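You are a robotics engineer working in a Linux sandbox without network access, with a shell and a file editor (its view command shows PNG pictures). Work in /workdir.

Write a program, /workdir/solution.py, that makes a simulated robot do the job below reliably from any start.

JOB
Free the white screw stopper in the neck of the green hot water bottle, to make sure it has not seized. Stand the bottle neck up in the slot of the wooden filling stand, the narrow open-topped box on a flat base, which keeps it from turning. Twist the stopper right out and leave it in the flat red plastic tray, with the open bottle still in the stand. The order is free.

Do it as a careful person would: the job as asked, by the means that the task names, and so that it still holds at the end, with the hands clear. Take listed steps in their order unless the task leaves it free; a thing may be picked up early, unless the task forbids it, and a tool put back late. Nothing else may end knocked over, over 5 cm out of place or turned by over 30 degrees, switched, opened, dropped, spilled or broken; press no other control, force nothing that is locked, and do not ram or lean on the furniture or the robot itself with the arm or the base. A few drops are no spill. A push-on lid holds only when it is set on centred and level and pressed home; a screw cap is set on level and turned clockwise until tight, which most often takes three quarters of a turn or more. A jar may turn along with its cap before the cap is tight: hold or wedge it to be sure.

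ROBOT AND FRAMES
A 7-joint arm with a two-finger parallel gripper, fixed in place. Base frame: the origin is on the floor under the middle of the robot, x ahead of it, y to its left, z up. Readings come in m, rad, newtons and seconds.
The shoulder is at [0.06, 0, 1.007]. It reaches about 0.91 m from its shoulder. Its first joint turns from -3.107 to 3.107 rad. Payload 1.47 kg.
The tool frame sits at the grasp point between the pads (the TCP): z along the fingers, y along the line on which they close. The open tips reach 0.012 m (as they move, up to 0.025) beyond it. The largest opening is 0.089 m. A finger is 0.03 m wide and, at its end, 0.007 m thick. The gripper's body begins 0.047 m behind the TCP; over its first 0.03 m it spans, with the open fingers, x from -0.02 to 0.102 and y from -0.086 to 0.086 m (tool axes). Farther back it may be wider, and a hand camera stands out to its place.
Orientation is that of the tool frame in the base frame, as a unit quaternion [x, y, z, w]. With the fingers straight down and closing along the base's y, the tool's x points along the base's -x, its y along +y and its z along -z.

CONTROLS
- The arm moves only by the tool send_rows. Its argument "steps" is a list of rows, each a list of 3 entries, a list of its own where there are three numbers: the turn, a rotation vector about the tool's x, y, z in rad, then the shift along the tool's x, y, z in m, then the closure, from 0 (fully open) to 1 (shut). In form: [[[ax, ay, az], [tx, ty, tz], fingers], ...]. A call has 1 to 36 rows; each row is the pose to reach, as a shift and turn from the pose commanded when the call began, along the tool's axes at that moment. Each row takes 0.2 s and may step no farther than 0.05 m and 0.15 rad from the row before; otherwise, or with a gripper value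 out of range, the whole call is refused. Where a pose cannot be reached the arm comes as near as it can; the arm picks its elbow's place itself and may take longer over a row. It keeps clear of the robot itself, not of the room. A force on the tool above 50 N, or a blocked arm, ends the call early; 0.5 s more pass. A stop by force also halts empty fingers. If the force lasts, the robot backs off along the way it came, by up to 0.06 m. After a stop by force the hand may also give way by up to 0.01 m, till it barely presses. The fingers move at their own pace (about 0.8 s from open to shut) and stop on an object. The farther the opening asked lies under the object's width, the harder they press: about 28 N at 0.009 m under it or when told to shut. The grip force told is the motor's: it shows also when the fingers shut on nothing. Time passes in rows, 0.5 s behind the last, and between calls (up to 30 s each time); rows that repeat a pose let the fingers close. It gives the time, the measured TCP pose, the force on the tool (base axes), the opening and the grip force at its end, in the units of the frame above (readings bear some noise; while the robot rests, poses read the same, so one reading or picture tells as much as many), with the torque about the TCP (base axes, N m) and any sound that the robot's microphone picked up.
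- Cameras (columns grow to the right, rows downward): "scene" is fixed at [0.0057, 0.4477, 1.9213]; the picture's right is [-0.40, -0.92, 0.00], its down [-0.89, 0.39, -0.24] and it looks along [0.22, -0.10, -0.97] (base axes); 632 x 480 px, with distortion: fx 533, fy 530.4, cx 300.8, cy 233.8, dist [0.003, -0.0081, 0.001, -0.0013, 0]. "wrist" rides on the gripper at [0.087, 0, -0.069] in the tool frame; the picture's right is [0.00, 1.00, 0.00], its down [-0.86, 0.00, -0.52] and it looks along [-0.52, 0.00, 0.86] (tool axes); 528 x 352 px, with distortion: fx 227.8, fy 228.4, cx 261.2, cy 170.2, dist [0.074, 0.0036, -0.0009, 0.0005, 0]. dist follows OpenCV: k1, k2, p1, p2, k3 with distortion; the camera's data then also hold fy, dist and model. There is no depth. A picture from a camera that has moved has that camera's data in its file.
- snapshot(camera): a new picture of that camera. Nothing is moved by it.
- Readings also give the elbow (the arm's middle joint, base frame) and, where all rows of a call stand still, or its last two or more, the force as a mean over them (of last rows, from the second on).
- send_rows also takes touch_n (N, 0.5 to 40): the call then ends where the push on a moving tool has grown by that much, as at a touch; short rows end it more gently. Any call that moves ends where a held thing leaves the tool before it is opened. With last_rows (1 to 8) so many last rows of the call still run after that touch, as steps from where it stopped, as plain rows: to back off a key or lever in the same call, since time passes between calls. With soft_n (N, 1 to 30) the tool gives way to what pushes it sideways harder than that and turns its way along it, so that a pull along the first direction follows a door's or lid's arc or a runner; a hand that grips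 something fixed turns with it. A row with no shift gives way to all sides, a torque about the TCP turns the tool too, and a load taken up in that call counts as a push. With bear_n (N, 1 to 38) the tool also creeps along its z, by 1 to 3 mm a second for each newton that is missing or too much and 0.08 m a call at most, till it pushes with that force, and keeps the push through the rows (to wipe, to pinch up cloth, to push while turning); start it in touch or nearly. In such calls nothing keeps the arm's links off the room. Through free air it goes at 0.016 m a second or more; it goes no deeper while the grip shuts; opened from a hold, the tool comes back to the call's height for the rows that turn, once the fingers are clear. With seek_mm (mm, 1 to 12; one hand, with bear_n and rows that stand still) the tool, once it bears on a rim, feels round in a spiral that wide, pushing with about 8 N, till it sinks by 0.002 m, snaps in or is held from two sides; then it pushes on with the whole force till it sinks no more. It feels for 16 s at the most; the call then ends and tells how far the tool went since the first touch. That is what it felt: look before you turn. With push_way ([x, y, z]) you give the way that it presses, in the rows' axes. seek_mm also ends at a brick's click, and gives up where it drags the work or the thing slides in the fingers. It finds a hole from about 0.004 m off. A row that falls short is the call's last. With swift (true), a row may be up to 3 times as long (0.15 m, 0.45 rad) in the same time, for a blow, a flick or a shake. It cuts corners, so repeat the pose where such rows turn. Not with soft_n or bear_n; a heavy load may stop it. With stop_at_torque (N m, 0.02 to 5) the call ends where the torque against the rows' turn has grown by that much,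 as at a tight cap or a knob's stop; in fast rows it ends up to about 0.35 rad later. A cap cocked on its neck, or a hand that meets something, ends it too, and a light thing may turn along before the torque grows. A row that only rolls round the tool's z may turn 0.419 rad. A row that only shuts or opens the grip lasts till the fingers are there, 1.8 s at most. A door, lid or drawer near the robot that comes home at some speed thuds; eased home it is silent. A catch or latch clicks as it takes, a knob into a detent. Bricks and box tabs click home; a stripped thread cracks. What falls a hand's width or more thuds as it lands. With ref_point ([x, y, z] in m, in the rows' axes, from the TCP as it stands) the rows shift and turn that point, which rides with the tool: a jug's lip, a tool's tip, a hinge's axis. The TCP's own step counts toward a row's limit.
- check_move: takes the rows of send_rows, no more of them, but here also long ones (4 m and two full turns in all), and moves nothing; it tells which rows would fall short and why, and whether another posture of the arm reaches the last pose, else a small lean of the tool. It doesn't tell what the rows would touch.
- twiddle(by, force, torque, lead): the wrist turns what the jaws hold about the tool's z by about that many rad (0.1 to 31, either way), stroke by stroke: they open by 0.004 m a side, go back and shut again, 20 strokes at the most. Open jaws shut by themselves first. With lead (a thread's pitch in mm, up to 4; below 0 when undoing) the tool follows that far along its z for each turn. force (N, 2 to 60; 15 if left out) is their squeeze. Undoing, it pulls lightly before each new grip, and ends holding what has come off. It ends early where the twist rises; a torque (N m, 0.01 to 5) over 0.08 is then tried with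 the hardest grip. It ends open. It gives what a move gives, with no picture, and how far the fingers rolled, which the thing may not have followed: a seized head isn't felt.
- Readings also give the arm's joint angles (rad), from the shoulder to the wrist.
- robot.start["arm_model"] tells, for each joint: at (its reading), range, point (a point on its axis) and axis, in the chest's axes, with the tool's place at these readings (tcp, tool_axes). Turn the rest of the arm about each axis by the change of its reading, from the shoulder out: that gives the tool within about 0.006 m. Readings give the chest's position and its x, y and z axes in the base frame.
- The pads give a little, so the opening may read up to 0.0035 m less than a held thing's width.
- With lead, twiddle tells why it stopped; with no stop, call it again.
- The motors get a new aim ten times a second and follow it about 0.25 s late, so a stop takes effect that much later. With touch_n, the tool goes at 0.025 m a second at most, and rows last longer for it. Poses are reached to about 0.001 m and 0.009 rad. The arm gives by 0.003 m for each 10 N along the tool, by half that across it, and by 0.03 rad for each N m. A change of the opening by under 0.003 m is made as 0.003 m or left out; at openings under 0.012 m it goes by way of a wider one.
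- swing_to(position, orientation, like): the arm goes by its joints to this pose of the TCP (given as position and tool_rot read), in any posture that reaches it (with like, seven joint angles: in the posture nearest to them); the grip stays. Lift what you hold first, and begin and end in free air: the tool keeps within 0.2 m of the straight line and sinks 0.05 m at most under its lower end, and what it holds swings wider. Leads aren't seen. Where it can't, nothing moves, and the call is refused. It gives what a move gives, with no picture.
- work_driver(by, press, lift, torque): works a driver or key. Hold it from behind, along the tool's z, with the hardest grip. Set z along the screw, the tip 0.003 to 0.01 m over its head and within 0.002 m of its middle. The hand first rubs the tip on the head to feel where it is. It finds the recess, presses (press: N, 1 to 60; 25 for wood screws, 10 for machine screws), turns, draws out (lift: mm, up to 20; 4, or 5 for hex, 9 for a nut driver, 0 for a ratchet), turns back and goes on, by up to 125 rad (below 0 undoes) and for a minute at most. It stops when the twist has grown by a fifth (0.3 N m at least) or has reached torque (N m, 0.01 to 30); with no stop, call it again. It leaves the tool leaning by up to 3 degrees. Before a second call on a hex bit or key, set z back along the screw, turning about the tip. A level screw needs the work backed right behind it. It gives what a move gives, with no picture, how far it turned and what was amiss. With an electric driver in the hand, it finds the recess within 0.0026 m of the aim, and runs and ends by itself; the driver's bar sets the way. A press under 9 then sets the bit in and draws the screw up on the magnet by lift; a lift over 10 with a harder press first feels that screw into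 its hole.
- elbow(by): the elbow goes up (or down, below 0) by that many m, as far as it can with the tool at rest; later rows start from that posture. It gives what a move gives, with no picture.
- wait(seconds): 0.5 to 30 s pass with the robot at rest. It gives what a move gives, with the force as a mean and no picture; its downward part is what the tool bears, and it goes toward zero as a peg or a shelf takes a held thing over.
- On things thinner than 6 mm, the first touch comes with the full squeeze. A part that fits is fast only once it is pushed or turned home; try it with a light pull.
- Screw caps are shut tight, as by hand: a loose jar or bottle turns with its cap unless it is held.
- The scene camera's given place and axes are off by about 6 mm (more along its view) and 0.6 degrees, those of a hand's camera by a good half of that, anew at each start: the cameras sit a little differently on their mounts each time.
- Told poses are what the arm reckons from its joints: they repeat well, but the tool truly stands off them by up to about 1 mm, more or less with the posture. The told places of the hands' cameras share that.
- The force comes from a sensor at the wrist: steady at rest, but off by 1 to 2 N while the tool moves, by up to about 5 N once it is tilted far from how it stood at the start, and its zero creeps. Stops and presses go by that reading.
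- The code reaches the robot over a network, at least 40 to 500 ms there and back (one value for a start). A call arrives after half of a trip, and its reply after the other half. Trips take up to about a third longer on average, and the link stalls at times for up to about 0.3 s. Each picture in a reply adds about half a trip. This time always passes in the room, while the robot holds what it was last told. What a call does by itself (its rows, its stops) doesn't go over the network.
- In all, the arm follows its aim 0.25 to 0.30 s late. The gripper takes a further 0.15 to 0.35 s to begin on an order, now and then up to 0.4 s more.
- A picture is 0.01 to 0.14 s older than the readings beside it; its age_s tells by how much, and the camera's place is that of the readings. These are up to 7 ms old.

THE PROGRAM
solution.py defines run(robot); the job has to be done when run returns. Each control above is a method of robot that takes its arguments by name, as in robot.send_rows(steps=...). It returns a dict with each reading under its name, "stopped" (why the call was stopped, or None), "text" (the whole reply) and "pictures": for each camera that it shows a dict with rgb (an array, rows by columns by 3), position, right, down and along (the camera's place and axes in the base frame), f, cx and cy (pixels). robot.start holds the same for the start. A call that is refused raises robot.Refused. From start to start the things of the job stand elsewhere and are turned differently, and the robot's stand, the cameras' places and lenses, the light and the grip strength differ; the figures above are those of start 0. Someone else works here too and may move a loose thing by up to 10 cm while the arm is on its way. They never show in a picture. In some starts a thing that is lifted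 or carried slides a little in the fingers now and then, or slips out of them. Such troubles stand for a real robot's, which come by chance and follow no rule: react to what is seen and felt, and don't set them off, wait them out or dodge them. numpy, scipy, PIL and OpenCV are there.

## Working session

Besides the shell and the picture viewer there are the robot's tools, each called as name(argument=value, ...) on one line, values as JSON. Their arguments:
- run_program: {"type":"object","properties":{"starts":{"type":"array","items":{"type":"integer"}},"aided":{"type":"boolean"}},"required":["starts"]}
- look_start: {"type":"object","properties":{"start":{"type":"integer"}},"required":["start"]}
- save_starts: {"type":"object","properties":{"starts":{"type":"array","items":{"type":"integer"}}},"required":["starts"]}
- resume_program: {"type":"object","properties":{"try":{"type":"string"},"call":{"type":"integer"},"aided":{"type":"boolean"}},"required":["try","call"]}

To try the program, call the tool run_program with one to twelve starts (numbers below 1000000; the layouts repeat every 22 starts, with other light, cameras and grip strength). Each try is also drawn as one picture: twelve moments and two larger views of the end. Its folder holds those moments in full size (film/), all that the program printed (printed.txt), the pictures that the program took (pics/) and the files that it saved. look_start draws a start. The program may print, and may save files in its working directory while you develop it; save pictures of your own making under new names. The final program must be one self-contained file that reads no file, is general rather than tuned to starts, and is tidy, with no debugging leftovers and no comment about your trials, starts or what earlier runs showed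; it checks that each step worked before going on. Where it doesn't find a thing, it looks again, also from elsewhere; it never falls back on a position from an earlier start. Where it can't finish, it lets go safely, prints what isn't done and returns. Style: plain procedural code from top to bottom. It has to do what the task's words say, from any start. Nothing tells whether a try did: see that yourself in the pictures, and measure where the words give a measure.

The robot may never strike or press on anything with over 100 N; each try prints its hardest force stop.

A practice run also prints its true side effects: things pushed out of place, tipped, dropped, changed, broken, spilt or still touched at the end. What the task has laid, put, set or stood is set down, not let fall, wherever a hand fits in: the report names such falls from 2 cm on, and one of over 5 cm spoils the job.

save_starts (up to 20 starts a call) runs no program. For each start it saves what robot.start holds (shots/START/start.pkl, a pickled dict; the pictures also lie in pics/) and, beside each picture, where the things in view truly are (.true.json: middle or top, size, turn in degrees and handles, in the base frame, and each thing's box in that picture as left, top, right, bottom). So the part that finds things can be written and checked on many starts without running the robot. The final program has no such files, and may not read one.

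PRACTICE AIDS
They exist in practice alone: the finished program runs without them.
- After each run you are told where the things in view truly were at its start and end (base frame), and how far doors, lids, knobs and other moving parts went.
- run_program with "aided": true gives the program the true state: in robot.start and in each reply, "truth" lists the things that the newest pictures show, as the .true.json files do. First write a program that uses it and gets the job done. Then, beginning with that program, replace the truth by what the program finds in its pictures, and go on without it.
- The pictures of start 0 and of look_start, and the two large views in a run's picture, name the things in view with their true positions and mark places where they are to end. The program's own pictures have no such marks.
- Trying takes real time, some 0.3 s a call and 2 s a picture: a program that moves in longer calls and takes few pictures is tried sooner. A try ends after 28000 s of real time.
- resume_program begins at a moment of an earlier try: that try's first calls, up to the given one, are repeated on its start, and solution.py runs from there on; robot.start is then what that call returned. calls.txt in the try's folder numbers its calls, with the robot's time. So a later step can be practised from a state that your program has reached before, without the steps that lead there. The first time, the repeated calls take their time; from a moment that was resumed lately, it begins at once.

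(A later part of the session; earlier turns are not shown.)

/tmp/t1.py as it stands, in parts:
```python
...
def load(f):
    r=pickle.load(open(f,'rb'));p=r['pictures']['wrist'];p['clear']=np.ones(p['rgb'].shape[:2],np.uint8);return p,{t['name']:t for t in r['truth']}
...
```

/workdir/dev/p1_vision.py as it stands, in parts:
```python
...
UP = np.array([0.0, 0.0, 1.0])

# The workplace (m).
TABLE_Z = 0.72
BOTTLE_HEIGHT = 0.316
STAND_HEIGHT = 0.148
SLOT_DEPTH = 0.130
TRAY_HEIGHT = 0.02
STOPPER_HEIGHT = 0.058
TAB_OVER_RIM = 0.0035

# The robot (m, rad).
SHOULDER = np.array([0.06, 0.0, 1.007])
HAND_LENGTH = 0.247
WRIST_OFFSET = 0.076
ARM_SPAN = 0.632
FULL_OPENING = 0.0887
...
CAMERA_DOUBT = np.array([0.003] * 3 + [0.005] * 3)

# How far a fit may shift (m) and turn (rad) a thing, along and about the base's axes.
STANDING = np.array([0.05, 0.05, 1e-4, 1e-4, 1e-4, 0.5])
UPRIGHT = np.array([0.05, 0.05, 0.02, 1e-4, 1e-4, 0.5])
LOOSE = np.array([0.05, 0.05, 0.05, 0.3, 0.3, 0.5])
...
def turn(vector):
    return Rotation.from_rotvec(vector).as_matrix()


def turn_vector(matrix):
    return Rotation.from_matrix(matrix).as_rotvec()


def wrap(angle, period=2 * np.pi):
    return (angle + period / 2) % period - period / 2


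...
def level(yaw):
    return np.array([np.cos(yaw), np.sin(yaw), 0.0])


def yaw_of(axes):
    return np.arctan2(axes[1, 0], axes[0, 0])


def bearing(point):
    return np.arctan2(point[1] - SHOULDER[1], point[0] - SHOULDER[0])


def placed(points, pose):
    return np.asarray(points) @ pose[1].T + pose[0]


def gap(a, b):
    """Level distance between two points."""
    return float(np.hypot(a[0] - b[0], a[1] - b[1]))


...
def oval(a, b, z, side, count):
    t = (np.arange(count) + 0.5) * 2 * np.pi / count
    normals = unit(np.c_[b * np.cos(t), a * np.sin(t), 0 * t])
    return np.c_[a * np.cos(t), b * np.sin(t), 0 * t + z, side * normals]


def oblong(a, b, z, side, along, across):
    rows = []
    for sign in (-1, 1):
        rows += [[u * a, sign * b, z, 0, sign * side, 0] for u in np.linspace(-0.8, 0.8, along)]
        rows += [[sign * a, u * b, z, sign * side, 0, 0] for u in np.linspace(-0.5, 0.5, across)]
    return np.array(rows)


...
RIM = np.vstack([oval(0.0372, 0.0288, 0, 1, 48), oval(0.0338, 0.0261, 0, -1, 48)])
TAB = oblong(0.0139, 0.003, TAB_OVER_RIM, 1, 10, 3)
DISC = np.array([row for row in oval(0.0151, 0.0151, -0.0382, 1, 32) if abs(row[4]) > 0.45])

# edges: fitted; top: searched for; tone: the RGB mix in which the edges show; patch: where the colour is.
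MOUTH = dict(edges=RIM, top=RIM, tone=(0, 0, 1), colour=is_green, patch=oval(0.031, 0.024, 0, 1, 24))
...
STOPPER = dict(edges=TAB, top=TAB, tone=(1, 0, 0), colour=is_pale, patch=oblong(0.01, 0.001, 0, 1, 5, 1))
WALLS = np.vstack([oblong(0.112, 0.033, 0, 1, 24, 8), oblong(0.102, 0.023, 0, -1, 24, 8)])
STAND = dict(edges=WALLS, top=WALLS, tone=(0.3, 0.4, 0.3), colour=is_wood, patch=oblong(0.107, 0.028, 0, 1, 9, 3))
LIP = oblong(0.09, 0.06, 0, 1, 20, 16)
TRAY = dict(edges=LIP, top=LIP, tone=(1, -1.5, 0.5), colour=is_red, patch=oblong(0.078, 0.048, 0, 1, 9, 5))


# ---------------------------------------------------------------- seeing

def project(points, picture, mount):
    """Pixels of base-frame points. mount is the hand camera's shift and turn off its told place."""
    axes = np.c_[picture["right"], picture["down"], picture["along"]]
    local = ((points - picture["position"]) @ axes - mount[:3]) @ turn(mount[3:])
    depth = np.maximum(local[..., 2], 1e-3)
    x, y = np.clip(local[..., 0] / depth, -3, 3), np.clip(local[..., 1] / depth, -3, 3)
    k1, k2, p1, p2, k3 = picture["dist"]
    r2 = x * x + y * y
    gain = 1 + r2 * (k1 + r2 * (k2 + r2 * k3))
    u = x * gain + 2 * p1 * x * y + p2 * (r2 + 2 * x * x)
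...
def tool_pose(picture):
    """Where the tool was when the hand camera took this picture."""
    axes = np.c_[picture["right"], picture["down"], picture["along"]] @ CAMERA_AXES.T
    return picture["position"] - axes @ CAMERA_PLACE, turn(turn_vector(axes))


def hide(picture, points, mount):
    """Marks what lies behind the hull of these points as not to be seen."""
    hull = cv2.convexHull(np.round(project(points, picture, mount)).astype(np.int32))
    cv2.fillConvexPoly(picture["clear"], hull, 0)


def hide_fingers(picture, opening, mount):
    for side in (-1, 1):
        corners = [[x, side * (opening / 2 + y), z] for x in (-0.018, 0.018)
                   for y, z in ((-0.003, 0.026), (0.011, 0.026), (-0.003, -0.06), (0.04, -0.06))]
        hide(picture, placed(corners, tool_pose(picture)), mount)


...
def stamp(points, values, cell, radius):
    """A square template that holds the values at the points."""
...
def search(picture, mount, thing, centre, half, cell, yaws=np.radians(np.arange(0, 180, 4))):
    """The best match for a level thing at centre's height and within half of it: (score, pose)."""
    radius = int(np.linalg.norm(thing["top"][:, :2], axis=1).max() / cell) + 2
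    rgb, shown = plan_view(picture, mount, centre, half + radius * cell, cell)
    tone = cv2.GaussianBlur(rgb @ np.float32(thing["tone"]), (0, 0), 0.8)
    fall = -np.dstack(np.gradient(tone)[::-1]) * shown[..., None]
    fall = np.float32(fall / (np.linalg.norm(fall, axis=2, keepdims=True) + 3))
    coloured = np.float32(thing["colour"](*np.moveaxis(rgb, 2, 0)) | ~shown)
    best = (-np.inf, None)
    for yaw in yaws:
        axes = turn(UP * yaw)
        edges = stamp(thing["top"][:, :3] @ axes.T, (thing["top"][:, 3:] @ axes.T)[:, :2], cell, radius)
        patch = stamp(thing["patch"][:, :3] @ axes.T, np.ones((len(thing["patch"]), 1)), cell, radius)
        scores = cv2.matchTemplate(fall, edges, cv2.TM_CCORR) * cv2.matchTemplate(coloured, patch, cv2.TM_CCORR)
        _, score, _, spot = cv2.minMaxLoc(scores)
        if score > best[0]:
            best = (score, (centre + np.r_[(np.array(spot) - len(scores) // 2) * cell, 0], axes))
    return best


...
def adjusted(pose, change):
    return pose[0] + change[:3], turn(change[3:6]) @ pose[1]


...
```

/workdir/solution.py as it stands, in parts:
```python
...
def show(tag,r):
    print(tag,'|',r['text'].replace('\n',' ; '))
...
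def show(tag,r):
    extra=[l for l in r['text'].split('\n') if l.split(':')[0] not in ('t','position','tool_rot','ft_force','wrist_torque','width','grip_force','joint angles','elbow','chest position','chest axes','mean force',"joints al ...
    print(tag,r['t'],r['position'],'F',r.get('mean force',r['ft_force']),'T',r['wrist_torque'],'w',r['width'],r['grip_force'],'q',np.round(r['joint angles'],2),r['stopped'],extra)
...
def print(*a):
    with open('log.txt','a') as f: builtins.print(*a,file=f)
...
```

```bash
cd /workdir; python3 - <<'E'
s=open('dev/p1_vision.py').read()
a=s.index('# edges: fitted');b=s.index('# ---------------------------------------------------------------- seeing')
s=s[:a]+'''WALLS = np.vstack([oblong(0.112, 0.033, 0, 1, 24, 8), oblong(0.102, 0.023, 0, -1, 24, 8)])
LIP = oblong(0.09, 0.06, 0, 1, 20, 16)

# top is searched for and edges is fitted, both in the RGB mix tone. The colour has to show at
# patch and not at around. least is the lowest search score that counts as a find.
MOUTH = dict(top=RIM, edges=RIM, tone=(0, 0, 1), least=0.3,
             colour=is_green, patch=oval(0.031, 0.024, 0, 1, 24))
BOTTLE = dict(MOUTH, top=np.vstack([RIM, TAB]), edges=np.vstack([RIM, TAB, DISC]))
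STOPPER = dict(top=TAB, edges=TAB, tone=(1, 0, 0), least=0.3,
               colour=is_pale, patch=oblong(0.01, 0.001, 0, 1, 5, 1))
STAND = dict(top=WALLS, edges=WALLS, tone=(0.3, 0.4, 0.3), least=0.45,
             colour=is_wood, patch=oblong(0.107, 0.028, 0, 1, 9, 3))
TRAY = dict(top=LIP, edges=LIP, tone=(1, -1.5, 0.5), least=0.45,
            colour=is_red, patch=oblong(0.078, 0.048, 0, 1, 9, 5), around=oblong(0.108, 0.078, 0, 1, 9, 5))


'''+s[b:]
s=s.replace("]) > 0.45])\n\nWALLS","]) > 0.45])\nWALLS")
s=s.replace('''        patch = stamp(thing["patch"][:, :3] @ axes.T, np.ones((len(thing["patch"]), 1)), cell, radius)
        scores = cv2.matchTemplate(fall, edges, cv2.TM_CCORR) * cv2.matchTemplate(coloured, patch, cv2.TM_CCORR)
''','''        patch = stamp(thing["patch"][:, :3] @ axes.T, np.ones((1, 1)), cell, radius)
        if "around" in thing:
            patch -= 2 * stamp(thing["around"][:, :3] @ axes.T, np.ones((1, 1)), cell, radius)
        scores = cv2.matchTemplate(fall, edges, cv2.TM_CCORR)
        scores *= np.maximum(cv2.matchTemplate(coloured, patch, cv2.TM_CCORR), 0)
''')
open('dev/p1_vision.py','w').write(s)
E
cat > dev/p2_motion.py <<'E'


def sight(eye, picture, thing, centre, half, freedom=STANDING):
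    """The thing's pose, if the picture shows it at centre's height and within half of it."""
    if picture["camera"] == "scene":
        eye = dict(eye, mount=np.zeros(6))
    pixel = (picture["position"][2] - centre[2]) / picture["f"]
    score, guess = search(picture, eye["mount"], thing, centre, half, max(pixel, half / 250))
    if score < thing["least"]:
        return None
    share, pose = fit(eye, thing, [picture], [guess], freedom)
    return pose if share > 0.6 else None


def look(arm, camera="wrist", past_fingers=False):
    picture = dict(arm["robot"].snapshot(camera=camera)["pictures"][camera], camera=camera)
    picture["clear"] = np.ones(picture["rgb"].shape[:2], np.uint8)
    if camera == "wrist":
        picture["clear"][-20:] = 0
        if not past_fingers:
            hide_fingers(picture, arm["reply"]["width"], arm["eye"]["mount"])
    return picture


# ---------------------------------------------------------------- moving

def hand(heading, tilt):
    """Tool axes: fingers tilted from straight down toward the heading, the camera on that side."""
    return np.c_[level(heading), np.cross(level(heading), UP), -UP] @ turn([0, tilt, 0])


def heading_of(axes):
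    return np.arctan2(axes[0, 1], -axes[1, 1])


def measured(reply):
    return np.array(reply["position"]), Rotation.from_quat(reply["tool_rot"]).as_matrix()


def in_reach(position, axes):
    wrist = (position - SHOULDER) @ axes - [0, 0, HAND_LENGTH]
    return np.hypot(wrist[2], np.hypot(*wrist[:2]) - WRIST_OFFSET) <= ARM_SPAN


def drawn_in(position, axes):
    """The pose, moved level toward the shoulder as far as it takes to be in reach."""
    while not in_reach(position, axes) and gap(position, SHOULDER) > 0.3:
        position = position - 0.001 * level(bearing(position))
    return position, axes


def send(arm, poses, **options):
    """Runs through the poses. False if the arm was stopped or fell short."""
    for first in range(0, len(poses), 36):
        origin, frame = arm["aim"]
        part = poses[first:first + 36]
        rows = [[turn_vector(frame.T @ axes).round(6).tolist(), ((position - origin) @ frame).round(6).tolist(),
                 arm["closure"]] for position, axes in part]
        arm["reply"] = arm["robot"].send_rows(steps=rows, **options)
        position, axes = arm["aim"] = measured(arm["reply"])
        lag = np.r_[position - part[-1][0], turn_vector(axes @ part[-1][1].T)]
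        if arm["reply"]["stopped"] or np.linalg.norm(lag[:3]) > 0.005 or np.linalg.norm(lag[3:]) > 0.05:
            return False
        # Rows count from the commanded pose, which is tracked here and eased toward the readings.
        arm["aim"] = adjusted(part[-1], 0.3 * lag)
    return True


def glide(arm, position, axes=None, spin=0.0, step=0.035, swing=0.13, rest=0, **options):
    """A straight move, in steps up to step and swing, that turns by spin about the vertical on its way."""
    origin, frame = arm["aim"]
    lean = np.zeros(3) if axes is None else turn_vector(frame.T @ turn(-spin * UP) @ axes)
    length = max(np.linalg.norm(position - origin) / step, (np.linalg.norm(lean) + abs(spin)) / swing)
    count = int(np.ceil(length)) + 2
    speeds = np.minimum(np.minimum(np.arange(1, count + 1), np.arange(count, 0, -1)), 3)
    shares = np.r_[np.cumsum(speeds) / speeds.sum(), np.ones(rest)]
    poses = [drawn_in(origin + (position - origin) * s, turn(spin * s * UP) @ frame @ turn(lean * s)) for s in shares]
    return send(arm, poses, **options)


def rise(arm, height, **options):
    return glide(arm, arm["aim"][0] + height * UP, **options)


def travel(arm, position, heading, tilt, **options):
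    """Glides to a pose, turning the way that keeps the last joint off its ends."""
    origin, frame = arm["aim"]
    roll = arm["reply"]["joint angles"][6]
    wound = wrap(heading_of(frame) - bearing(origin) + roll) - roll
    spin = wrap(heading - bearing(position)) - wound + wrap(bearing(position) - bearing(origin))
    return glide(arm, position, hand(heading, tilt), spin, **options)


def hover(arm, position, heading, tilt):
    """Takes the empty hand to a place to look from, by a way above the bottle."""
    if arm["aim"][0][2] < CLEAR_Z - 0.025:
        require(rise(arm, CLEAR_Z - arm["aim"][0][2]), "the hand could not rise")
    require(travel(arm, position, heading, tilt, rest=1) or travel(arm, position, heading, tilt, rest=1),
            "the arm could not get to a place to look from")


def fingers(arm, opening):
    """Sets the opening and gives the width that the fingers came to."""
    arm["closure"] = float(np.clip(1 - opening / FULL_OPENING, 0, 1))
    send(arm, [arm["aim"]] * 3)
    return arm["reply"]["width"]


def upward_force(arm):
    arm["reply"] = arm["robot"].wait(seconds=0.6)
    return arm["reply"].get("mean force", arm["reply"]["ft_force"])[2]


def holds(arm):
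    return arm["closure"] == 1 and arm["reply"]["width"] > 0.003


def require(condition, trouble):
    if not condition:
        raise RuntimeError(trouble)
E
cat > dev/p3_task.py <<'E'


# ---------------------------------------------------------------- finding things

def places(arm, thing, height, last=None):
    """Yields places where the thing may be: where it was last seen, then what wider views show."""
    if last is not None:
        yield last
    for swing in (None, 0.0, -0.6, 0.6, -1.2):
        if swing is not None:
            toward = arm["workplace"] + swing
            hover(arm, SHOULDER + 0.36 * level(toward) + 0.26 * UP, toward, 0.7)
        for camera in ("scene",) if swing is None else ("wrist", "scene"):
            picture = look(arm, camera)
            centre = aim_point(picture, TABLE_Z + height)
            half = min(0.65, 1.3 * (picture["position"][2] - centre[2]))
            pose = sight(arm["eye"], picture, thing, centre, half)
            if pose is not None:
                yield pose


def aim_point(picture, z):
    return picture["position"] + picture["along"] * (z - picture["position"][2]) / picture["along"][2]


def measure(arm, thing, centre, half, views, freedom=STANDING):
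    """The thing's pose from several views, which also calibrates the hand camera: (pose, last picture)."""
    pictures, poses = [], []
    for view in views:
        hover(arm, *view)
        pictures.append(look(arm))
        poses.append(sight(arm["eye"], pictures[-1], thing, centre, half, UPRIGHT))
        if poses[-1] is None:
            return None, None
    share, pose = fit(arm["eye"], thing, pictures, poses, freedom)
    return (pose, pictures[-1]) if share > 0.6 else (None, None)


def slot_heading(stand):
    """The direction of the slot, taken toward the robot's left."""
    left = bearing(stand[0]) + np.pi / 2
    return left + wrap(yaw_of(stand[1]) - left, np.pi)


def find_stand(arm, last=None):
    for rough in places(arm, STAND, STAND_HEIGHT, last):
        above = np.r_[rough[0][:2], CLEAR_Z] - 0.06 * level(bearing(rough[0]))
        views = [(above - 0.05 * level(heading), heading, NECK_TILT)
                 for heading in (slot_heading(rough) - np.pi, slot_heading(rough))]
        stand, _ = measure(arm, STAND, rough[0], 0.12, views)
        if stand is not None:
            return stand
    raise RuntimeError("the filling stand was not found")


# ---------------------------------------------------------------- the bottle into the stand

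def neck_grip(bottle):
    """Where to take the neck: (position, heading), across its narrow side if that is in reach."""
    for quarter in (0, np.pi / 2):
        heading = bearing(bottle[0]) + wrap(yaw_of(bottle[1]) + quarter - bearing(bottle[0]), np.pi)
        position = bottle[0] - NECK_DEPTH * UP - 0.002 * level(heading)
        if in_reach(position + 0.06 * UP, hand(heading, NECK_TILT)):
            return position, heading
    raise RuntimeError("the bottle stands out of reach")


def take_neck(arm, bottle):
    """Closes on the neck of the bottle that stands at or near this pose: its pose then, or None."""
    for _ in range(5):
        position, heading = neck_grip(bottle)
        hover(arm, position + 0.085 * UP - 0.025 * level(heading), heading, NECK_TILT)
        expected, bottle = bottle, sight(arm["eye"], look(arm), BOTTLE, bottle[0], 0.11, UPRIGHT)
        if bottle is None:
            return None
        if gap(bottle[0], expected[0]) > 0.02 or abs(wrap(neck_grip(bottle)[1] - heading)) > 0.2:
            continue
        position, heading = neck_grip(bottle)
        travel(arm, position + 0.07 * UP, heading, NECK_TILT)
        if glide(arm, position, step=0.01, rest=1, touch_n=TOUCH):
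            between = sight(arm["eye"], look(arm, past_fingers=True), BOTTLE, bottle[0], 0.015, UPRIGHT)
            if between is not None and travel(arm, *neck_grip(between), NECK_TILT):
                if 0.04 < fingers(arm, 0) < 0.08:
                    return between
                fingers(arm, FULL_OPENING)
        rise(arm, position[2] + 0.085 - arm["aim"][0][2], step=0.02)
    return None


def held_bottle(arm, in_hand):
    """The held bottle's pose in the tool's frame, from a picture; in_hand is how it last sat."""
    picture = look(arm, past_fingers=True)
    tool = tool_pose(picture)
    centre, axes = placed(in_hand[0], tool), tool[1] @ in_hand[1]
    share, pose = fit(arm["eye"], BOTTLE, [picture], [(centre, axes)], LOOSE, 5)
    if share < 0.85:
        yaws = yaw_of(axes) + np.radians(np.arange(-12, 13, 4))
        guesses = [search(picture, arm["eye"]["mount"], BOTTLE, centre + z * UP, 0.025, 0.0007, yaws)
                   for z in np.arange(-0.016, 0.013, 0.004)]
        fits = [fit(arm["eye"], BOTTLE, [picture], [guess], LOOSE, 8)
                for _, guess in sorted(guesses, key=lambda found: -found[0])[:2]]
        share, pose = max(fits + [(share, pose)], key=lambda found: found[0])
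    return relative(pose, tool) if share > 0.6 else None


def relative(pose, frame):
    return (pose[0] - frame[0]) @ frame[1], frame[1].T @ pose[1]


def upright_over(arm, in_hand, stand, foot):
    """The tool pose that holds the bottle upright, its foot at this place in the stand's frame."""
    yaw = yaw_of(arm["aim"][1] @ in_hand[1])
    axes = turn(UP * (yaw + wrap(yaw_of(stand[1]) - yaw, np.pi))) @ in_hand[1].T
    return placed(foot, stand) + BOTTLE_HEIGHT * UP - axes @ in_hand[0], axes


def foot_in(stand, arm, in_hand):
    """The held bottle's foot in the stand's frame."""
    return (placed(placed(-BOTTLE_HEIGHT * UP, in_hand), arm["aim"]) - stand[0]) @ stand[1]


def recheck_stand(arm, in_hand, stand):
    """Looks past the held bottle, from beside the stand, to see whether that has been moved."""
    for distance in (0.27, 0.36, -0.27):
        beside = np.r_[stand[0][:2], CARRY_Z] + distance * level(slot_heading(stand))
        if not travel(arm, beside, slot_heading(stand) - np.pi / 2, NECK_TILT, rest=1, **CARRY) or not holds(arm):
            break
        picture = look(arm)
        hide(picture, placed(placed(1.05 * RIM[:, :3], in_hand), tool_pose(picture)), arm["eye"]["mount"])
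        seen = sight(arm["eye"], picture, STAND, stand[0], 0.12)
        if seen is not None:
            moved = gap(seen[0], stand[0]) > 0.005 or abs(wrap(yaw_of(seen[1]) - yaw_of(stand[1]), np.pi)) > 0.03
            return seen if moved else stand
    return stand


def lower_into_slot(arm, in_hand, stand):
    """Brings the held bottle down to the slot's floor. False if it was lost or won't go in."""
    twist = heading_of(arm["aim"][1]) - yaw_of(arm["aim"][1] @ in_hand[1])
    easiest = bearing(stand[0]) + 0.8
    heading = easiest + wrap(yaw_of(stand[1]) + twist - easiest, np.pi)
    travel(arm, np.r_[stand[0][:2], CARRY_Z], heading, NECK_TILT, rest=1, **CARRY)
    tries = [(0, 0), (0, 0), (0, 0.004), (0, -0.004), (0.006, 0), (-0.006, 0), (0, 0.008), (0, -0.008)]
    touched = False
    for _ in range(40):
        in_hand = held_bottle(arm, in_hand) if holds(arm) else None
        if in_hand is None or not tries:
            return False
        foot = foot_in(stand, arm, in_hand)
        if touched and foot[2] < 0.008 - SLOT_DEPTH:
            return True
        if foot[2] < -0.02:
            glide(arm, *upright_over(arm, in_hand, stand, [*tries[0], foot[2] + 0.003]), touch_n=2 * TOUCH, **CARRY)
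        elif touched or foot[2] > 0.02 or gap(foot, tries[0]) > 0.002 or (arm["aim"][1] @ in_hand[1])[2, 2] < 0.9998:
            if touched:
                rise(arm, 0.012, **CARRY)
                tries.pop(0)
            if tries:
                glide(arm, *upright_over(arm, in_hand, stand, [*tries[0], 0.012]), rest=1, **CARRY)
            touched = False
            continue
        touched = not rise(arm, -SLOT_DEPTH - 0.008 - foot[2], step=0.01, touch_n=TOUCH)
    return False


def bottle_in_slot(arm, stand):
    """The pose of the bottle's mouth, seen from above the stand, if the bottle is in the slot."""
    centre = stand[0] + (BOTTLE_HEIGHT - SLOT_DEPTH) * UP
    mouth = sight(arm["eye"], look(arm), MOUTH, centre, 0.03, UPRIGHT)
    return mouth if mouth is not None and gap(mouth[0], centre) < 0.022 and abs(mouth[0][2] - centre[2]) < 0.008 else None


def stand_bottle(arm, stand):
    """Stands the bottle in the slot and lets go of it. Gives the stand's pose."""
    for _ in range(4):
        bottle = next(filter(None, (take_neck(arm, rough) for rough in places(arm, BOTTLE, BOTTLE_HEIGHT))), None)
        require(bottle, "no standing bottle was found")
        in_hand = relative(bottle, arm["aim"])
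        rise(arm, CARRY_Z - arm["aim"][0][2], **CARRY)
        for _ in range(2):
            if not holds(arm):
                break
            stand = recheck_stand(arm, in_hand, stand)
            if holds(arm) and lower_into_slot(arm, in_hand, stand):
                fingers(arm, FULL_OPENING)
                rise(arm, 0.09, step=0.02, rest=3)
                if bottle_in_slot(arm, stand):
                    return stand
        require(not holds(arm), "the bottle would not go into the slot")
        fingers(arm, FULL_OPENING)
    raise RuntimeError("the bottle could not be brought into the slot")


# ---------------------------------------------------------------- the stopper out

def see_tab(arm, picture, mouth):
    """The pose of the stopper in the mouth; its origin is level with the rim when it is screwed home."""
    found = [search(picture, arm["eye"]["mount"], STOPPER, mouth[0] + (TAB_OVER_RIM + z) * UP, 0.0015, 0.0005)
             for z in (0, 0.002, 0.004, 0.006)]
    score, (top, axes) = max(found, key=lambda match: match[0])
    if score < STOPPER["least"]:
        return None
    guess = (np.r_[mouth[0][:2], top[2] - TAB_OVER_RIM], axes)
    share, pose = fit(arm["eye"], STOPPER, [picture], [guess], np.array([4e-4, 4e-4, 0.003, 1e-4, 1e-4, 0.5]))
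    return pose if share > 0.5 else None


def wound_heading(tab):
    """The heading along the tab that leaves the wrist the longest anticlockwise stroke."""
    middle = bearing(tab[0]) - 1.1
    return middle + wrap(yaw_of(tab[1]) - middle, np.pi)


def unscrew(arm, stand):
    """Turns the stopper out, stroke by stroke, and lifts it clear of the bottle."""
    centre = stand[0] + (BOTTLE_HEIGHT - SLOT_DEPTH) * UP
    above = np.r_[centre[:2], CLEAR_Z + 0.025]
    heading = wound_heading(stand)
    measure(arm, MOUTH, centre, 0.03, [(above, heading + np.pi, 0.0), (above, heading, 0.0)])
    for _ in range(12):
        hover(arm, above, heading, 0.0)
        fingers(arm, TAB_OPENING)
        picture = look(arm)
        mouth = sight(arm["eye"], picture, MOUTH, centre, 0.03)
        tab = mouth and see_tab(arm, picture, mouth)
        require(tab, "the stopper was not seen in the bottle's neck")
        heading = wound_heading(tab)
        grip = tab[0] + TAB_GRIP * UP
        travel(arm, grip + 0.03 * UP, heading, 0.0)
        glide(arm, grip, step=0.01, touch_n=TOUCH)
        unloaded = upward_force(arm)
        if arm["aim"][0][2] < grip[2] + 0.009 and 0.003 < fingers(arm, 0) < 0.012:
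            stroke = arm["reply"]["joint angles"][6] + 2.85
            rise(arm, THREAD_LEAD * stroke / (2 * np.pi), spin=stroke, stop_at_torque=1.5)
            rise(arm, 0.006, step=0.004)
            if holds(arm) and upward_force(arm) > unloaded - BOTTLE_WEIGHT / 2:
                rise(arm, 0.065, step=0.01)
                if holds(arm):
                    return
            else:
                rise(arm, -0.006, step=0.004, touch_n=2 * TOUCH)
        fingers(arm, TAB_OPENING)
        rise(arm, above[2] - arm["aim"][0][2], step=0.02)
    raise RuntimeError("the stopper did not come out")


# ---------------------------------------------------------------- the stopper into the tray

def find_tray(arm, last=None):
    for rough in places(arm, TRAY, TRAY_HEIGHT, last):
        return rough
    raise RuntimeError("the red tray was not found")


def set_in_tray(arm, stand, tray):
    away = np.arctan2(*(tray[0] - stand[0])[1::-1])
    travel(arm, np.r_[tray[0][:2], arm["aim"][0][2] - 0.03], away, 0.0, rest=1)
    for height in (0.2, 0.09):
        tray = sight(arm["eye"], look(arm), TRAY, tray[0], 0.13) or tray
        require(glide(arm, np.r_[tray[0][:2], TABLE_Z + height], rest=1), "no way")
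    rise(arm, -0.05, step=0.004, touch_n=TOUCH)
    fingers(arm, 0.035)
    rise(arm, 0.15, step=0.02)
    look(arm)


def run(robot):
    arm = dict(robot=robot, reply=robot.start, aim=measured(robot.start), closure=0.0,
               workplace=bearing(aim_point(robot.start["pictures"]["scene"], TABLE_Z)),
               eye=dict(mount=np.zeros(6), certainty=np.diag(CAMERA_DOUBT ** -2.0)))
    tray = find_tray(arm)
    stand = find_stand(arm)
    stand = stand_bottle(arm, stand)
    unscrew(arm, stand)
    set_in_tray(arm, stand, tray)
E
python3 - <<'E'
s=open('/workdir/dev/p1_vision.py').read()
s=s.replace('''TAB_OVER_RIM = 0.0035
''','''TAB_OVER_RIM = 0.0035
THREAD_LEAD = 0.004
BOTTLE_WEIGHT = 3.0
''').replace("# The workplace (m).","# The workplace (m, N).")
s=s.replace('''# How far a fit may''','''# How things are handled (m, rad, N).
CLEAR_Z = TABLE_Z + BOTTLE_HEIGHT + 0.07
NECK_TILT = 0.8
NECK_DEPTH = 0.034
CARRY_Z = TABLE_Z + STAND_HEIGHT + BOTTLE_HEIGHT - NECK_DEPTH + 0.025
CARRY = dict(step=0.025, swing=0.11)
TAB_OPENING = 0.017
TAB_GRIP = 0.008
TOUCH = 3.5

# How far a fit may''')
open('/workdir/dev/p1_vision.py','w').write(s)
E
cat > dev/footer.py <<'E'


# ---- dev logging
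import pickle as _pk, sys as _sys, traceback as _tb
np.set_printoptions(precision=1,suppress=True,linewidth=200)
_n=[0]
def _log(*a):
    with open('log.txt','a') as f: print(*a,file=f)
def _who():
    f=_sys._getframe(2);names=[]
    while f:
        n=f.f_code.co_name
        if n=='run': break
        if n not in('send','glide','look','w','<genexpr>','<listcomp>'): names.append(n)
        f=f.f_back
    return '<'.join(names[:2])
def _tr(r):
    k={'hot water bottle':'B','hot water bottle stopper':'S','filling stand':'St','finished plaques tray':'T'}
    return ' '.join(f"{k[t['name']]}{[int(round(x*1000)) for x in t['centre']]}y{t['yaw']:.0f}t{t['tilt']}".replace(', ',',') for t in r.get('truth',[]) if t['name'] in k)
class _R:
    def __init__(s,r): s.r=r;s.start=r.start;s.Refused=r.Refused
    def __getattr__(s,n):
        def w(**k):
            r=getattr(s.r,n)(**k);_n[0]+=1
            if n=='snapshot':
                _pk.dump(r,open('%03d.pkl'%_n[0],'wb'));_log(_n[0],'snap',k['camera'],_who(),_tr(r))
            elif 'position' in r:
                snd=[l for l in r['text'].split('\n') if 'sound' in l or 'reach' in l or 'heard' in l]
                _log(_n[0],_who(),'t',r['t'],np.array(r['position'])*1000,'F',np.array(r.get('mean force',r['ft_force'])),'w',r['width'],'j3,7',r['joint angles'][2],r['joint angles'][6],(r['stopped'] or '')[:50],snd or '',_tr(r))
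            return r
        return w
_fit,_search,_run=fit,search,run
def _nm(t): return [k for k,v in globals().items() if v is t][0]
def fit(eye,thing,pics,*a):
    q,p=_fit(eye,thing,pics,*a)
    _log('    fit',_nm(thing),len(pics),'%.2f'%q,p[0]*1000,'yaw %.1f'%np.degrees(yaw_of(p[1])),'lean',np.degrees(p[1][:2,2]).round(2).tolist(),eye['mount']*1000 if len(pics)>1 else '');return q,p
def search(pic,m,thing,*a):
    q,p=_search(pic,m,thing,*a);_log('    search',_nm(thing),'%.2f'%q,p[0]*1000,'yaw %.0f'%np.degrees(yaw_of(p[1])));return q,p
def run(robot):
    try: _run(_R(robot))
    except Exception: _log(_tb.format_exc());print(_tb.format_exc()[-300:])
E
cat > dev/mk.sh <<'E'
cd /workdir; cat dev/p1_vision.py dev/p2_motion.py dev/p3_task.py "$@" > solution.py; python3 -m py_compile solution.py
E
sh dev/mk.sh dev/footer.py
```

```text
(no output)
```

run_program(starts=[3,4,16], aided=true)

```text
start 3: the program ran to its end; ended at 0 s after 1 calls; force stops 0; side effects: none; picture: runs/006_start3/film.png
truly, at the start (base frame, m): hot water bottle middle [0.127, 0.559, 0.878], turned 168.0 degrees; filling stand slot top [0.368, 0.439, 0.738], turned -45.0 degrees; hot water bottle stopper middle [0.127, 0.559, 1.011], turned 168.0 degrees; finished plaques tray middle [0.573, 0.282, 0.73], turned -45.0 degrees
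truly, at the end (base frame, m): hot water bottle middle [0.127, 0.559, 0.878], turned 168.0 degrees; filling stand slot top [0.368, 0.439, 0.738], turned -45.0 degrees; hot water bottle stopper middle [0.127, 0.559, 1.011], turned 168.0 degrees; finished plaques tray middle [0.573, 0.282, 0.73], turned -45.0 degrees
^^^^^^^^^^^^^^
  File "solution.py", line 194, in stamp
    np.add.at(template, (index[:, 1], index[:, 0]), values * share[:, None] / len(points))
    ~~~~~~~~~^^^^^^^^^^^^^^^^^^^^^^^^^^^^^^^^^^^^^^^^^^^^^^^^^^^^^^^^^^^^^^^^^^^^^^^^^^^^^
IndexError: index 79 is out of bounds for axis 1 with size 77

start 4: the program ran to its end; ended at 0 s after 1 calls; force stops 0; side effects: none; picture: runs/006_start4/film.png
truly, at the start (base frame, m): hot water bottle middle [0.084, 0.606, 0.878], turned 113.0 degrees; filling stand slot top [0.297, 0.439, 0.738], turned -45.0 degrees; hot water bottle stopper middle [0.084, 0.606, 1.011], turned 113.0 degrees; finished plaques tray middle [0.503, 0.282, 0.73], turned -45.0 degrees
truly, at the end (base frame, m): hot water bottle middle [0.084, 0.606, 0.878], turned 113.0 degrees; filling stand slot top [0.297, 0.439, 0.738], turned -45.0 degrees; hot water bottle stopper middle [0.084, 0.606, 1.011], turned 113.0 degrees; finished plaques tray middle [0.503, 0.282, 0.73], turned -45.0 degrees
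^^^^^^^^^^^^^^
  File "solution.py", line 194, in stamp
    np.add.at(template, (index[:, 1], index[:, 0]), values * share[:, None] / len(points))
    ~~~~~~~~~^^^^^^^^^^^^^^^^^^^^^^^^^^^^^^^^^^^^^^^^^^^^^^^^^^^^^^^^^^^^^^^^^^^^^^^^^^^^^
IndexError: index 79 is out of bounds for axis 1 with size 77

start 16: the program ran to its end; ended at 0 s after 1 calls; force stops 0; side effects: none; picture: runs/006_start16/film.png
truly, at the start (base frame, m): hot water bottle middle [0.05, 0.656, 0.878], turned -55.0 degrees; filling stand slot top [0.332, 0.474, 0.738], turned -45.0 degrees; hot water bottle stopper middle [0.05, 0.656, 1.011], turned -55.0 degrees; finished plaques tray middle [0.538, 0.318, 0.73], turned -45.0 degrees
truly, at the end (base frame, m): hot water bottle middle [0.05, 0.656, 0.878], turned -55.0 degrees; filling stand slot top [0.332, 0.474, 0.738], turned -45.0 degrees; hot water bottle stopper middle [0.05, 0.656, 1.011], turned -55.0 degrees; finished plaques tray middle [0.538, 0.318, 0.73], turned -45.0 degrees
^^^^^^^^^^^^^^
  File "solution.py", line 194, in stamp
    np.add.at(template, (index[:, 1], index[:, 0]), values * share[:, None] / len(points))
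    ~~~~~~~~~^^^^^^^^^^^^^^^^^^^^^^^^^^^^^^^^^^^^^^^^^^^^^^^^^^^^^^^^^^^^^^^^^^^^^^^^^^^^^
IndexError: index 79 is out of bounds for axis 1 with size 77
```

```bash
cd /workdir; sed -i 's|radius = int(np.linalg.norm(thing\["top"\]\[:, :2\], axis=1)|radius = int(np.linalg.norm(thing.get("around", thing["top"])[:, :2], axis=1)|' dev/p1_vision.py; sh dev/mk.sh; cat > /tmp/t2.py <<'E'
import sys,pickle,glob,time,json;sys.path.insert(0,'.')
from solution import *
np.set_printoptions(precision=0,suppress=True,linewidth=200)
for s_ in range(20):
    eye=dict(mount=np.zeros(6),certainty=np.diag(CAMERA_DOUBT**-2.))
    pic=pickle.load(open(f'shots/{s_}/start.pkl','rb'))['pictures']['scene'];pic['clear']=np.ones(pic['rgb'].shape[:2],np.uint8)
    T={t['name']:t.get('centre',t.get('top')) for t in json.load(open(f'shots/{s_}/pics/000_scene.true.json'))['things']};out=[]
    for nm,th,h in [('hot water bottle',BOTTLE,BOTTLE_HEIGHT),('filling stand slot',STAND,STAND_HEIGHT),('finished plaques tray',TRAY,TRAY_HEIGHT)]:
        c=aim_point(pic,TABLE_Z+h)
        s,p=search(pic,eye['mount'],th,c,.65,.0026)
        q,p=fit(eye,th,[pic],[p],STANDING);t=T.get(nm,[0,0])
        out.append(f"{s:.2f} {q:.2f} {(p[0][:2]-t[:2])*1000}")
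    print(s_,round(bearing(c),2),' | '.join(out))
E
python3 /tmp/t2.py; sh dev/mk.sh dev/footer.py
```

```text
0 0.98 0.67 0.96 [ -3. -11.] | 0.88 0.99 [ -4. -12.] | 0.88 1.00 [ -4. -12.]
1 1.1 0.48 0.95 [ 1. 11.] | 0.84 1.00 [ 0. 10.] | 0.82 1.00 [-0.  9.]
2 1.03 0.55 0.99 [-2. -1.] | 0.84 0.91 [-3. -1.] | 0.84 1.00 [-3.  2.]
3 0.9 0.56 0.97 [ 1. -2.] | 0.85 0.95 [ 1. -1.] | 0.89 0.81 [ 3. -1.]
4 1.09 0.61 0.94 [-6. -1.] | 0.88 0.99 [-8. -3.] | 0.91 0.99 [-11.  -3.]
5 0.89 0.62 0.97 [12. -3.] | 0.50 0.45 [-212.  301.] | 0.82 1.00 [15. -2.]
6 1.2 0.61 0.97 [12.  8.] | 0.85 0.95 [13.  9.] | 0.87 1.00 [14. 11.]
7 0.96 0.60 0.99 [ -7. -18.] | 0.85 0.62 [ -9. -18.] | 0.84 1.00 [-12. -18.]
8 0.81 0.57 1.00 [-3.  3.] | 0.81 0.88 [-3.  0.] | 0.85 1.00 [-4. -1.]
9 0.89 0.49 0.88 [-2. -6.] | 0.83 0.89 [-1. -7.] | 0.84 1.00 [ 0. -7.]
10 1.05 0.64 0.99 [-5. -6.] | 0.87 0.98 [-4. -6.] | 0.90 0.99 [-3. -3.]
11 0.93 0.64 0.97 [-11.   7.] | 0.87 1.00 [-15.   7.] | 0.91 1.00 [-18.   9.]
12 1.24 0.47 0.93 [-6.  6.] | 0.80 0.86 [-3.  6.] | 0.88 1.00 [-1.  7.]
13 1.29 0.53 0.97 [11.  5.] | 0.85 0.96 [11.  6.] | 0.83 1.00 [12.  7.]
14 0.97 0.64 0.98 [ 3. -2.] | 0.84 0.83 [ 2. -3.] | 0.81 1.00 [ 1. -1.]
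15 0.83 0.64 0.93 [-11.   5.] | 0.76 0.88 [386. 336.] | 0.83 1.00 [-25.   4.]
16 1.19 0.65 1.00 [4. 1.] | 0.87 0.98 [7. 2.] | 0.86 1.00 [9. 3.]
17 0.84 0.66 0.99 [ 3. -8.] | 0.87 0.98 [  2. -10.] | 0.89 0.97 [  2. -12.]
18 1.27 0.46 0.94 [1. 8.] | 0.75 0.84 [0. 4.] | 0.79 0.99 [-1.  1.]
19 1.03 0.57 0.97 [-9. -8.] | 0.81 0.93 [-11.  -8.] | 0.87 1.00 [-14.  -7.]
```

run_program(starts=[3,4,16], aided=true)

```text
start 3: the program ran to its end; ended at 172 s after 67 calls; force stops 0; side effects: none; picture: runs/007_start3/film.png
truly, at the start (base frame, m): hot water bottle middle [0.127, 0.559, 0.878], turned 168.0 degrees; filling stand slot top [0.368, 0.439, 0.738], turned -45.0 degrees; hot water bottle stopper middle [0.127, 0.559, 1.011], turned 168.0 degrees; finished plaques tray middle [0.573, 0.282, 0.73], turned -45.0 degrees
truly, at the end (base frame, m): hot water bottle middle [0.364, 0.436, 0.896], turned 136.0 degrees; hot water bottle stopper middle [0.571, 0.283, 0.753], turned -37.0 degrees; finished plaques tray middle [0.574, 0.282, 0.73], turned -45.0 degrees; letter block middle [0.617, 0.16, 0.74], turned -26.0 degrees; pop-up box lid middle [0.799, 0.403, 0.845], turned to 0.2 degrees (shut 0.0, open 100.0); stacking ring middle [0.565, 0.481, 0.729], turned -45.0 degrees; filling stand middle [0.368, 0.439, 0.794], turned -45.0 degrees; pop-up box middle [0.799, 0.403, 0.785], turned -60.0 degrees; pop-up box crank middle [0.864, 0.338, 0.795], turned to 0.5 degrees (shut 0.0, open 360.0); stacking ring middle [0.474, 0.573, 0.729], turned -45.0 degrees
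truly, parts that move: pop-up box lid turns from 0 (shut) to 100 (open) degrees: 0.2 at the start, 0.2 to 0.2 on the way, 0.2 at the end; pop-up box crank turns from 0 (shut) to 360 (open) degrees: 0.5 at the start, 0.5 to 0.5 on the way, 0.5 at the end

start 4: the program ran to its end; ended at 175 s after 87 calls; force stops 0; side effects: none; picture: runs/007_start4/film.png
truly, at the start (base frame, m): hot water bottle middle [0.084, 0.606, 0.878], turned 113.0 degrees; filling stand slot top [0.297, 0.439, 0.738], turned -45.0 degrees; hot water bottle stopper middle [0.084, 0.606, 1.011], turned 113.0 degrees; finished plaques tray middle [0.503, 0.282, 0.73], turned -45.0 degrees
truly, at the end (base frame, m): hot water bottle middle [0.302, 0.44, 0.896], turned 136.0 degrees; hot water bottle stopper middle [0.505, 0.283, 0.753], turned -39.0 degrees; finished plaques tray middle [0.503, 0.282, 0.73], turned -45.0 degrees; letter block middle [0.546, 0.16, 0.74], turned -26.0 degrees; pop-up box lid middle [0.728, 0.403, 0.845], turned to 0.2 degrees (shut 0.0, open 100.0); stacking ring middle [0.495, 0.481, 0.729], turned -45.0 degrees; pop-up box middle [0.728, 0.403, 0.785], turned -60.0 degrees; filling stand middle [0.297, 0.439, 0.794], turned -45.0 degrees; pop-up box crank middle [0.794, 0.338, 0.795], turned to 0.5 degrees (shut 0.0, open 360.0); stacking ring middle [0.403, 0.573, 0.729], turned -45.0 degrees
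truly, parts that move: pop-up box lid turns from 0 (shut) to 100 (open) degrees: 0.2 at the start, 0.2 to 0.2 on the way, 0.2 at the end; pop-up box crank turns from 0 (shut) to 360 (open) degrees: 0.5 at the start, 0.5 to 0.5 on the way, 0.5 at the end

start 16: the program ran to its end; ended at 67 s after 29 calls; force stops 0; side effects: none; picture: runs/007_start16/film.png
truly, at the start (base frame, m): hot water bottle middle [0.05, 0.656, 0.878], turned -55.0 degrees; filling stand slot top [0.332, 0.474, 0.738], turned -45.0 degrees; hot water bottle stopper middle [0.05, 0.656, 1.011], turned -55.0 degrees; finished plaques tray middle [0.538, 0.318, 0.73], turned -45.0 degrees
truly, at the end (base frame, m): hot water bottle middle [0.331, 0.477, 0.896], turned -45.0 degrees; hot water bottle stopper middle [0.331, 0.477, 1.029], turned -45.0 degrees; finished plaques tray middle [0.538, 0.318, 0.73], turned -45.0 degrees; filling stand middle [0.332, 0.474, 0.794], turned -45.0 degrees; stacking ring middle [0.438, 0.608, 0.729], turned -45.0 degrees; stacking ring middle [0.53, 0.516, 0.729], turned -45.0 degrees
^^^^^^^^^^^^^^^^^^^^^^^^^^^^^^^^^^^^^^^^^^
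            "the arm could not get to a place to look from")
            ^^^^^^^^^^^^^^^^^^^^^^^^^^^^^^^^^^^^^^^^^^^^^^^^
  File "solution.py", line 405, in require
    raise RuntimeError(trouble)
RuntimeError: the arm could not get to a place to look from
```

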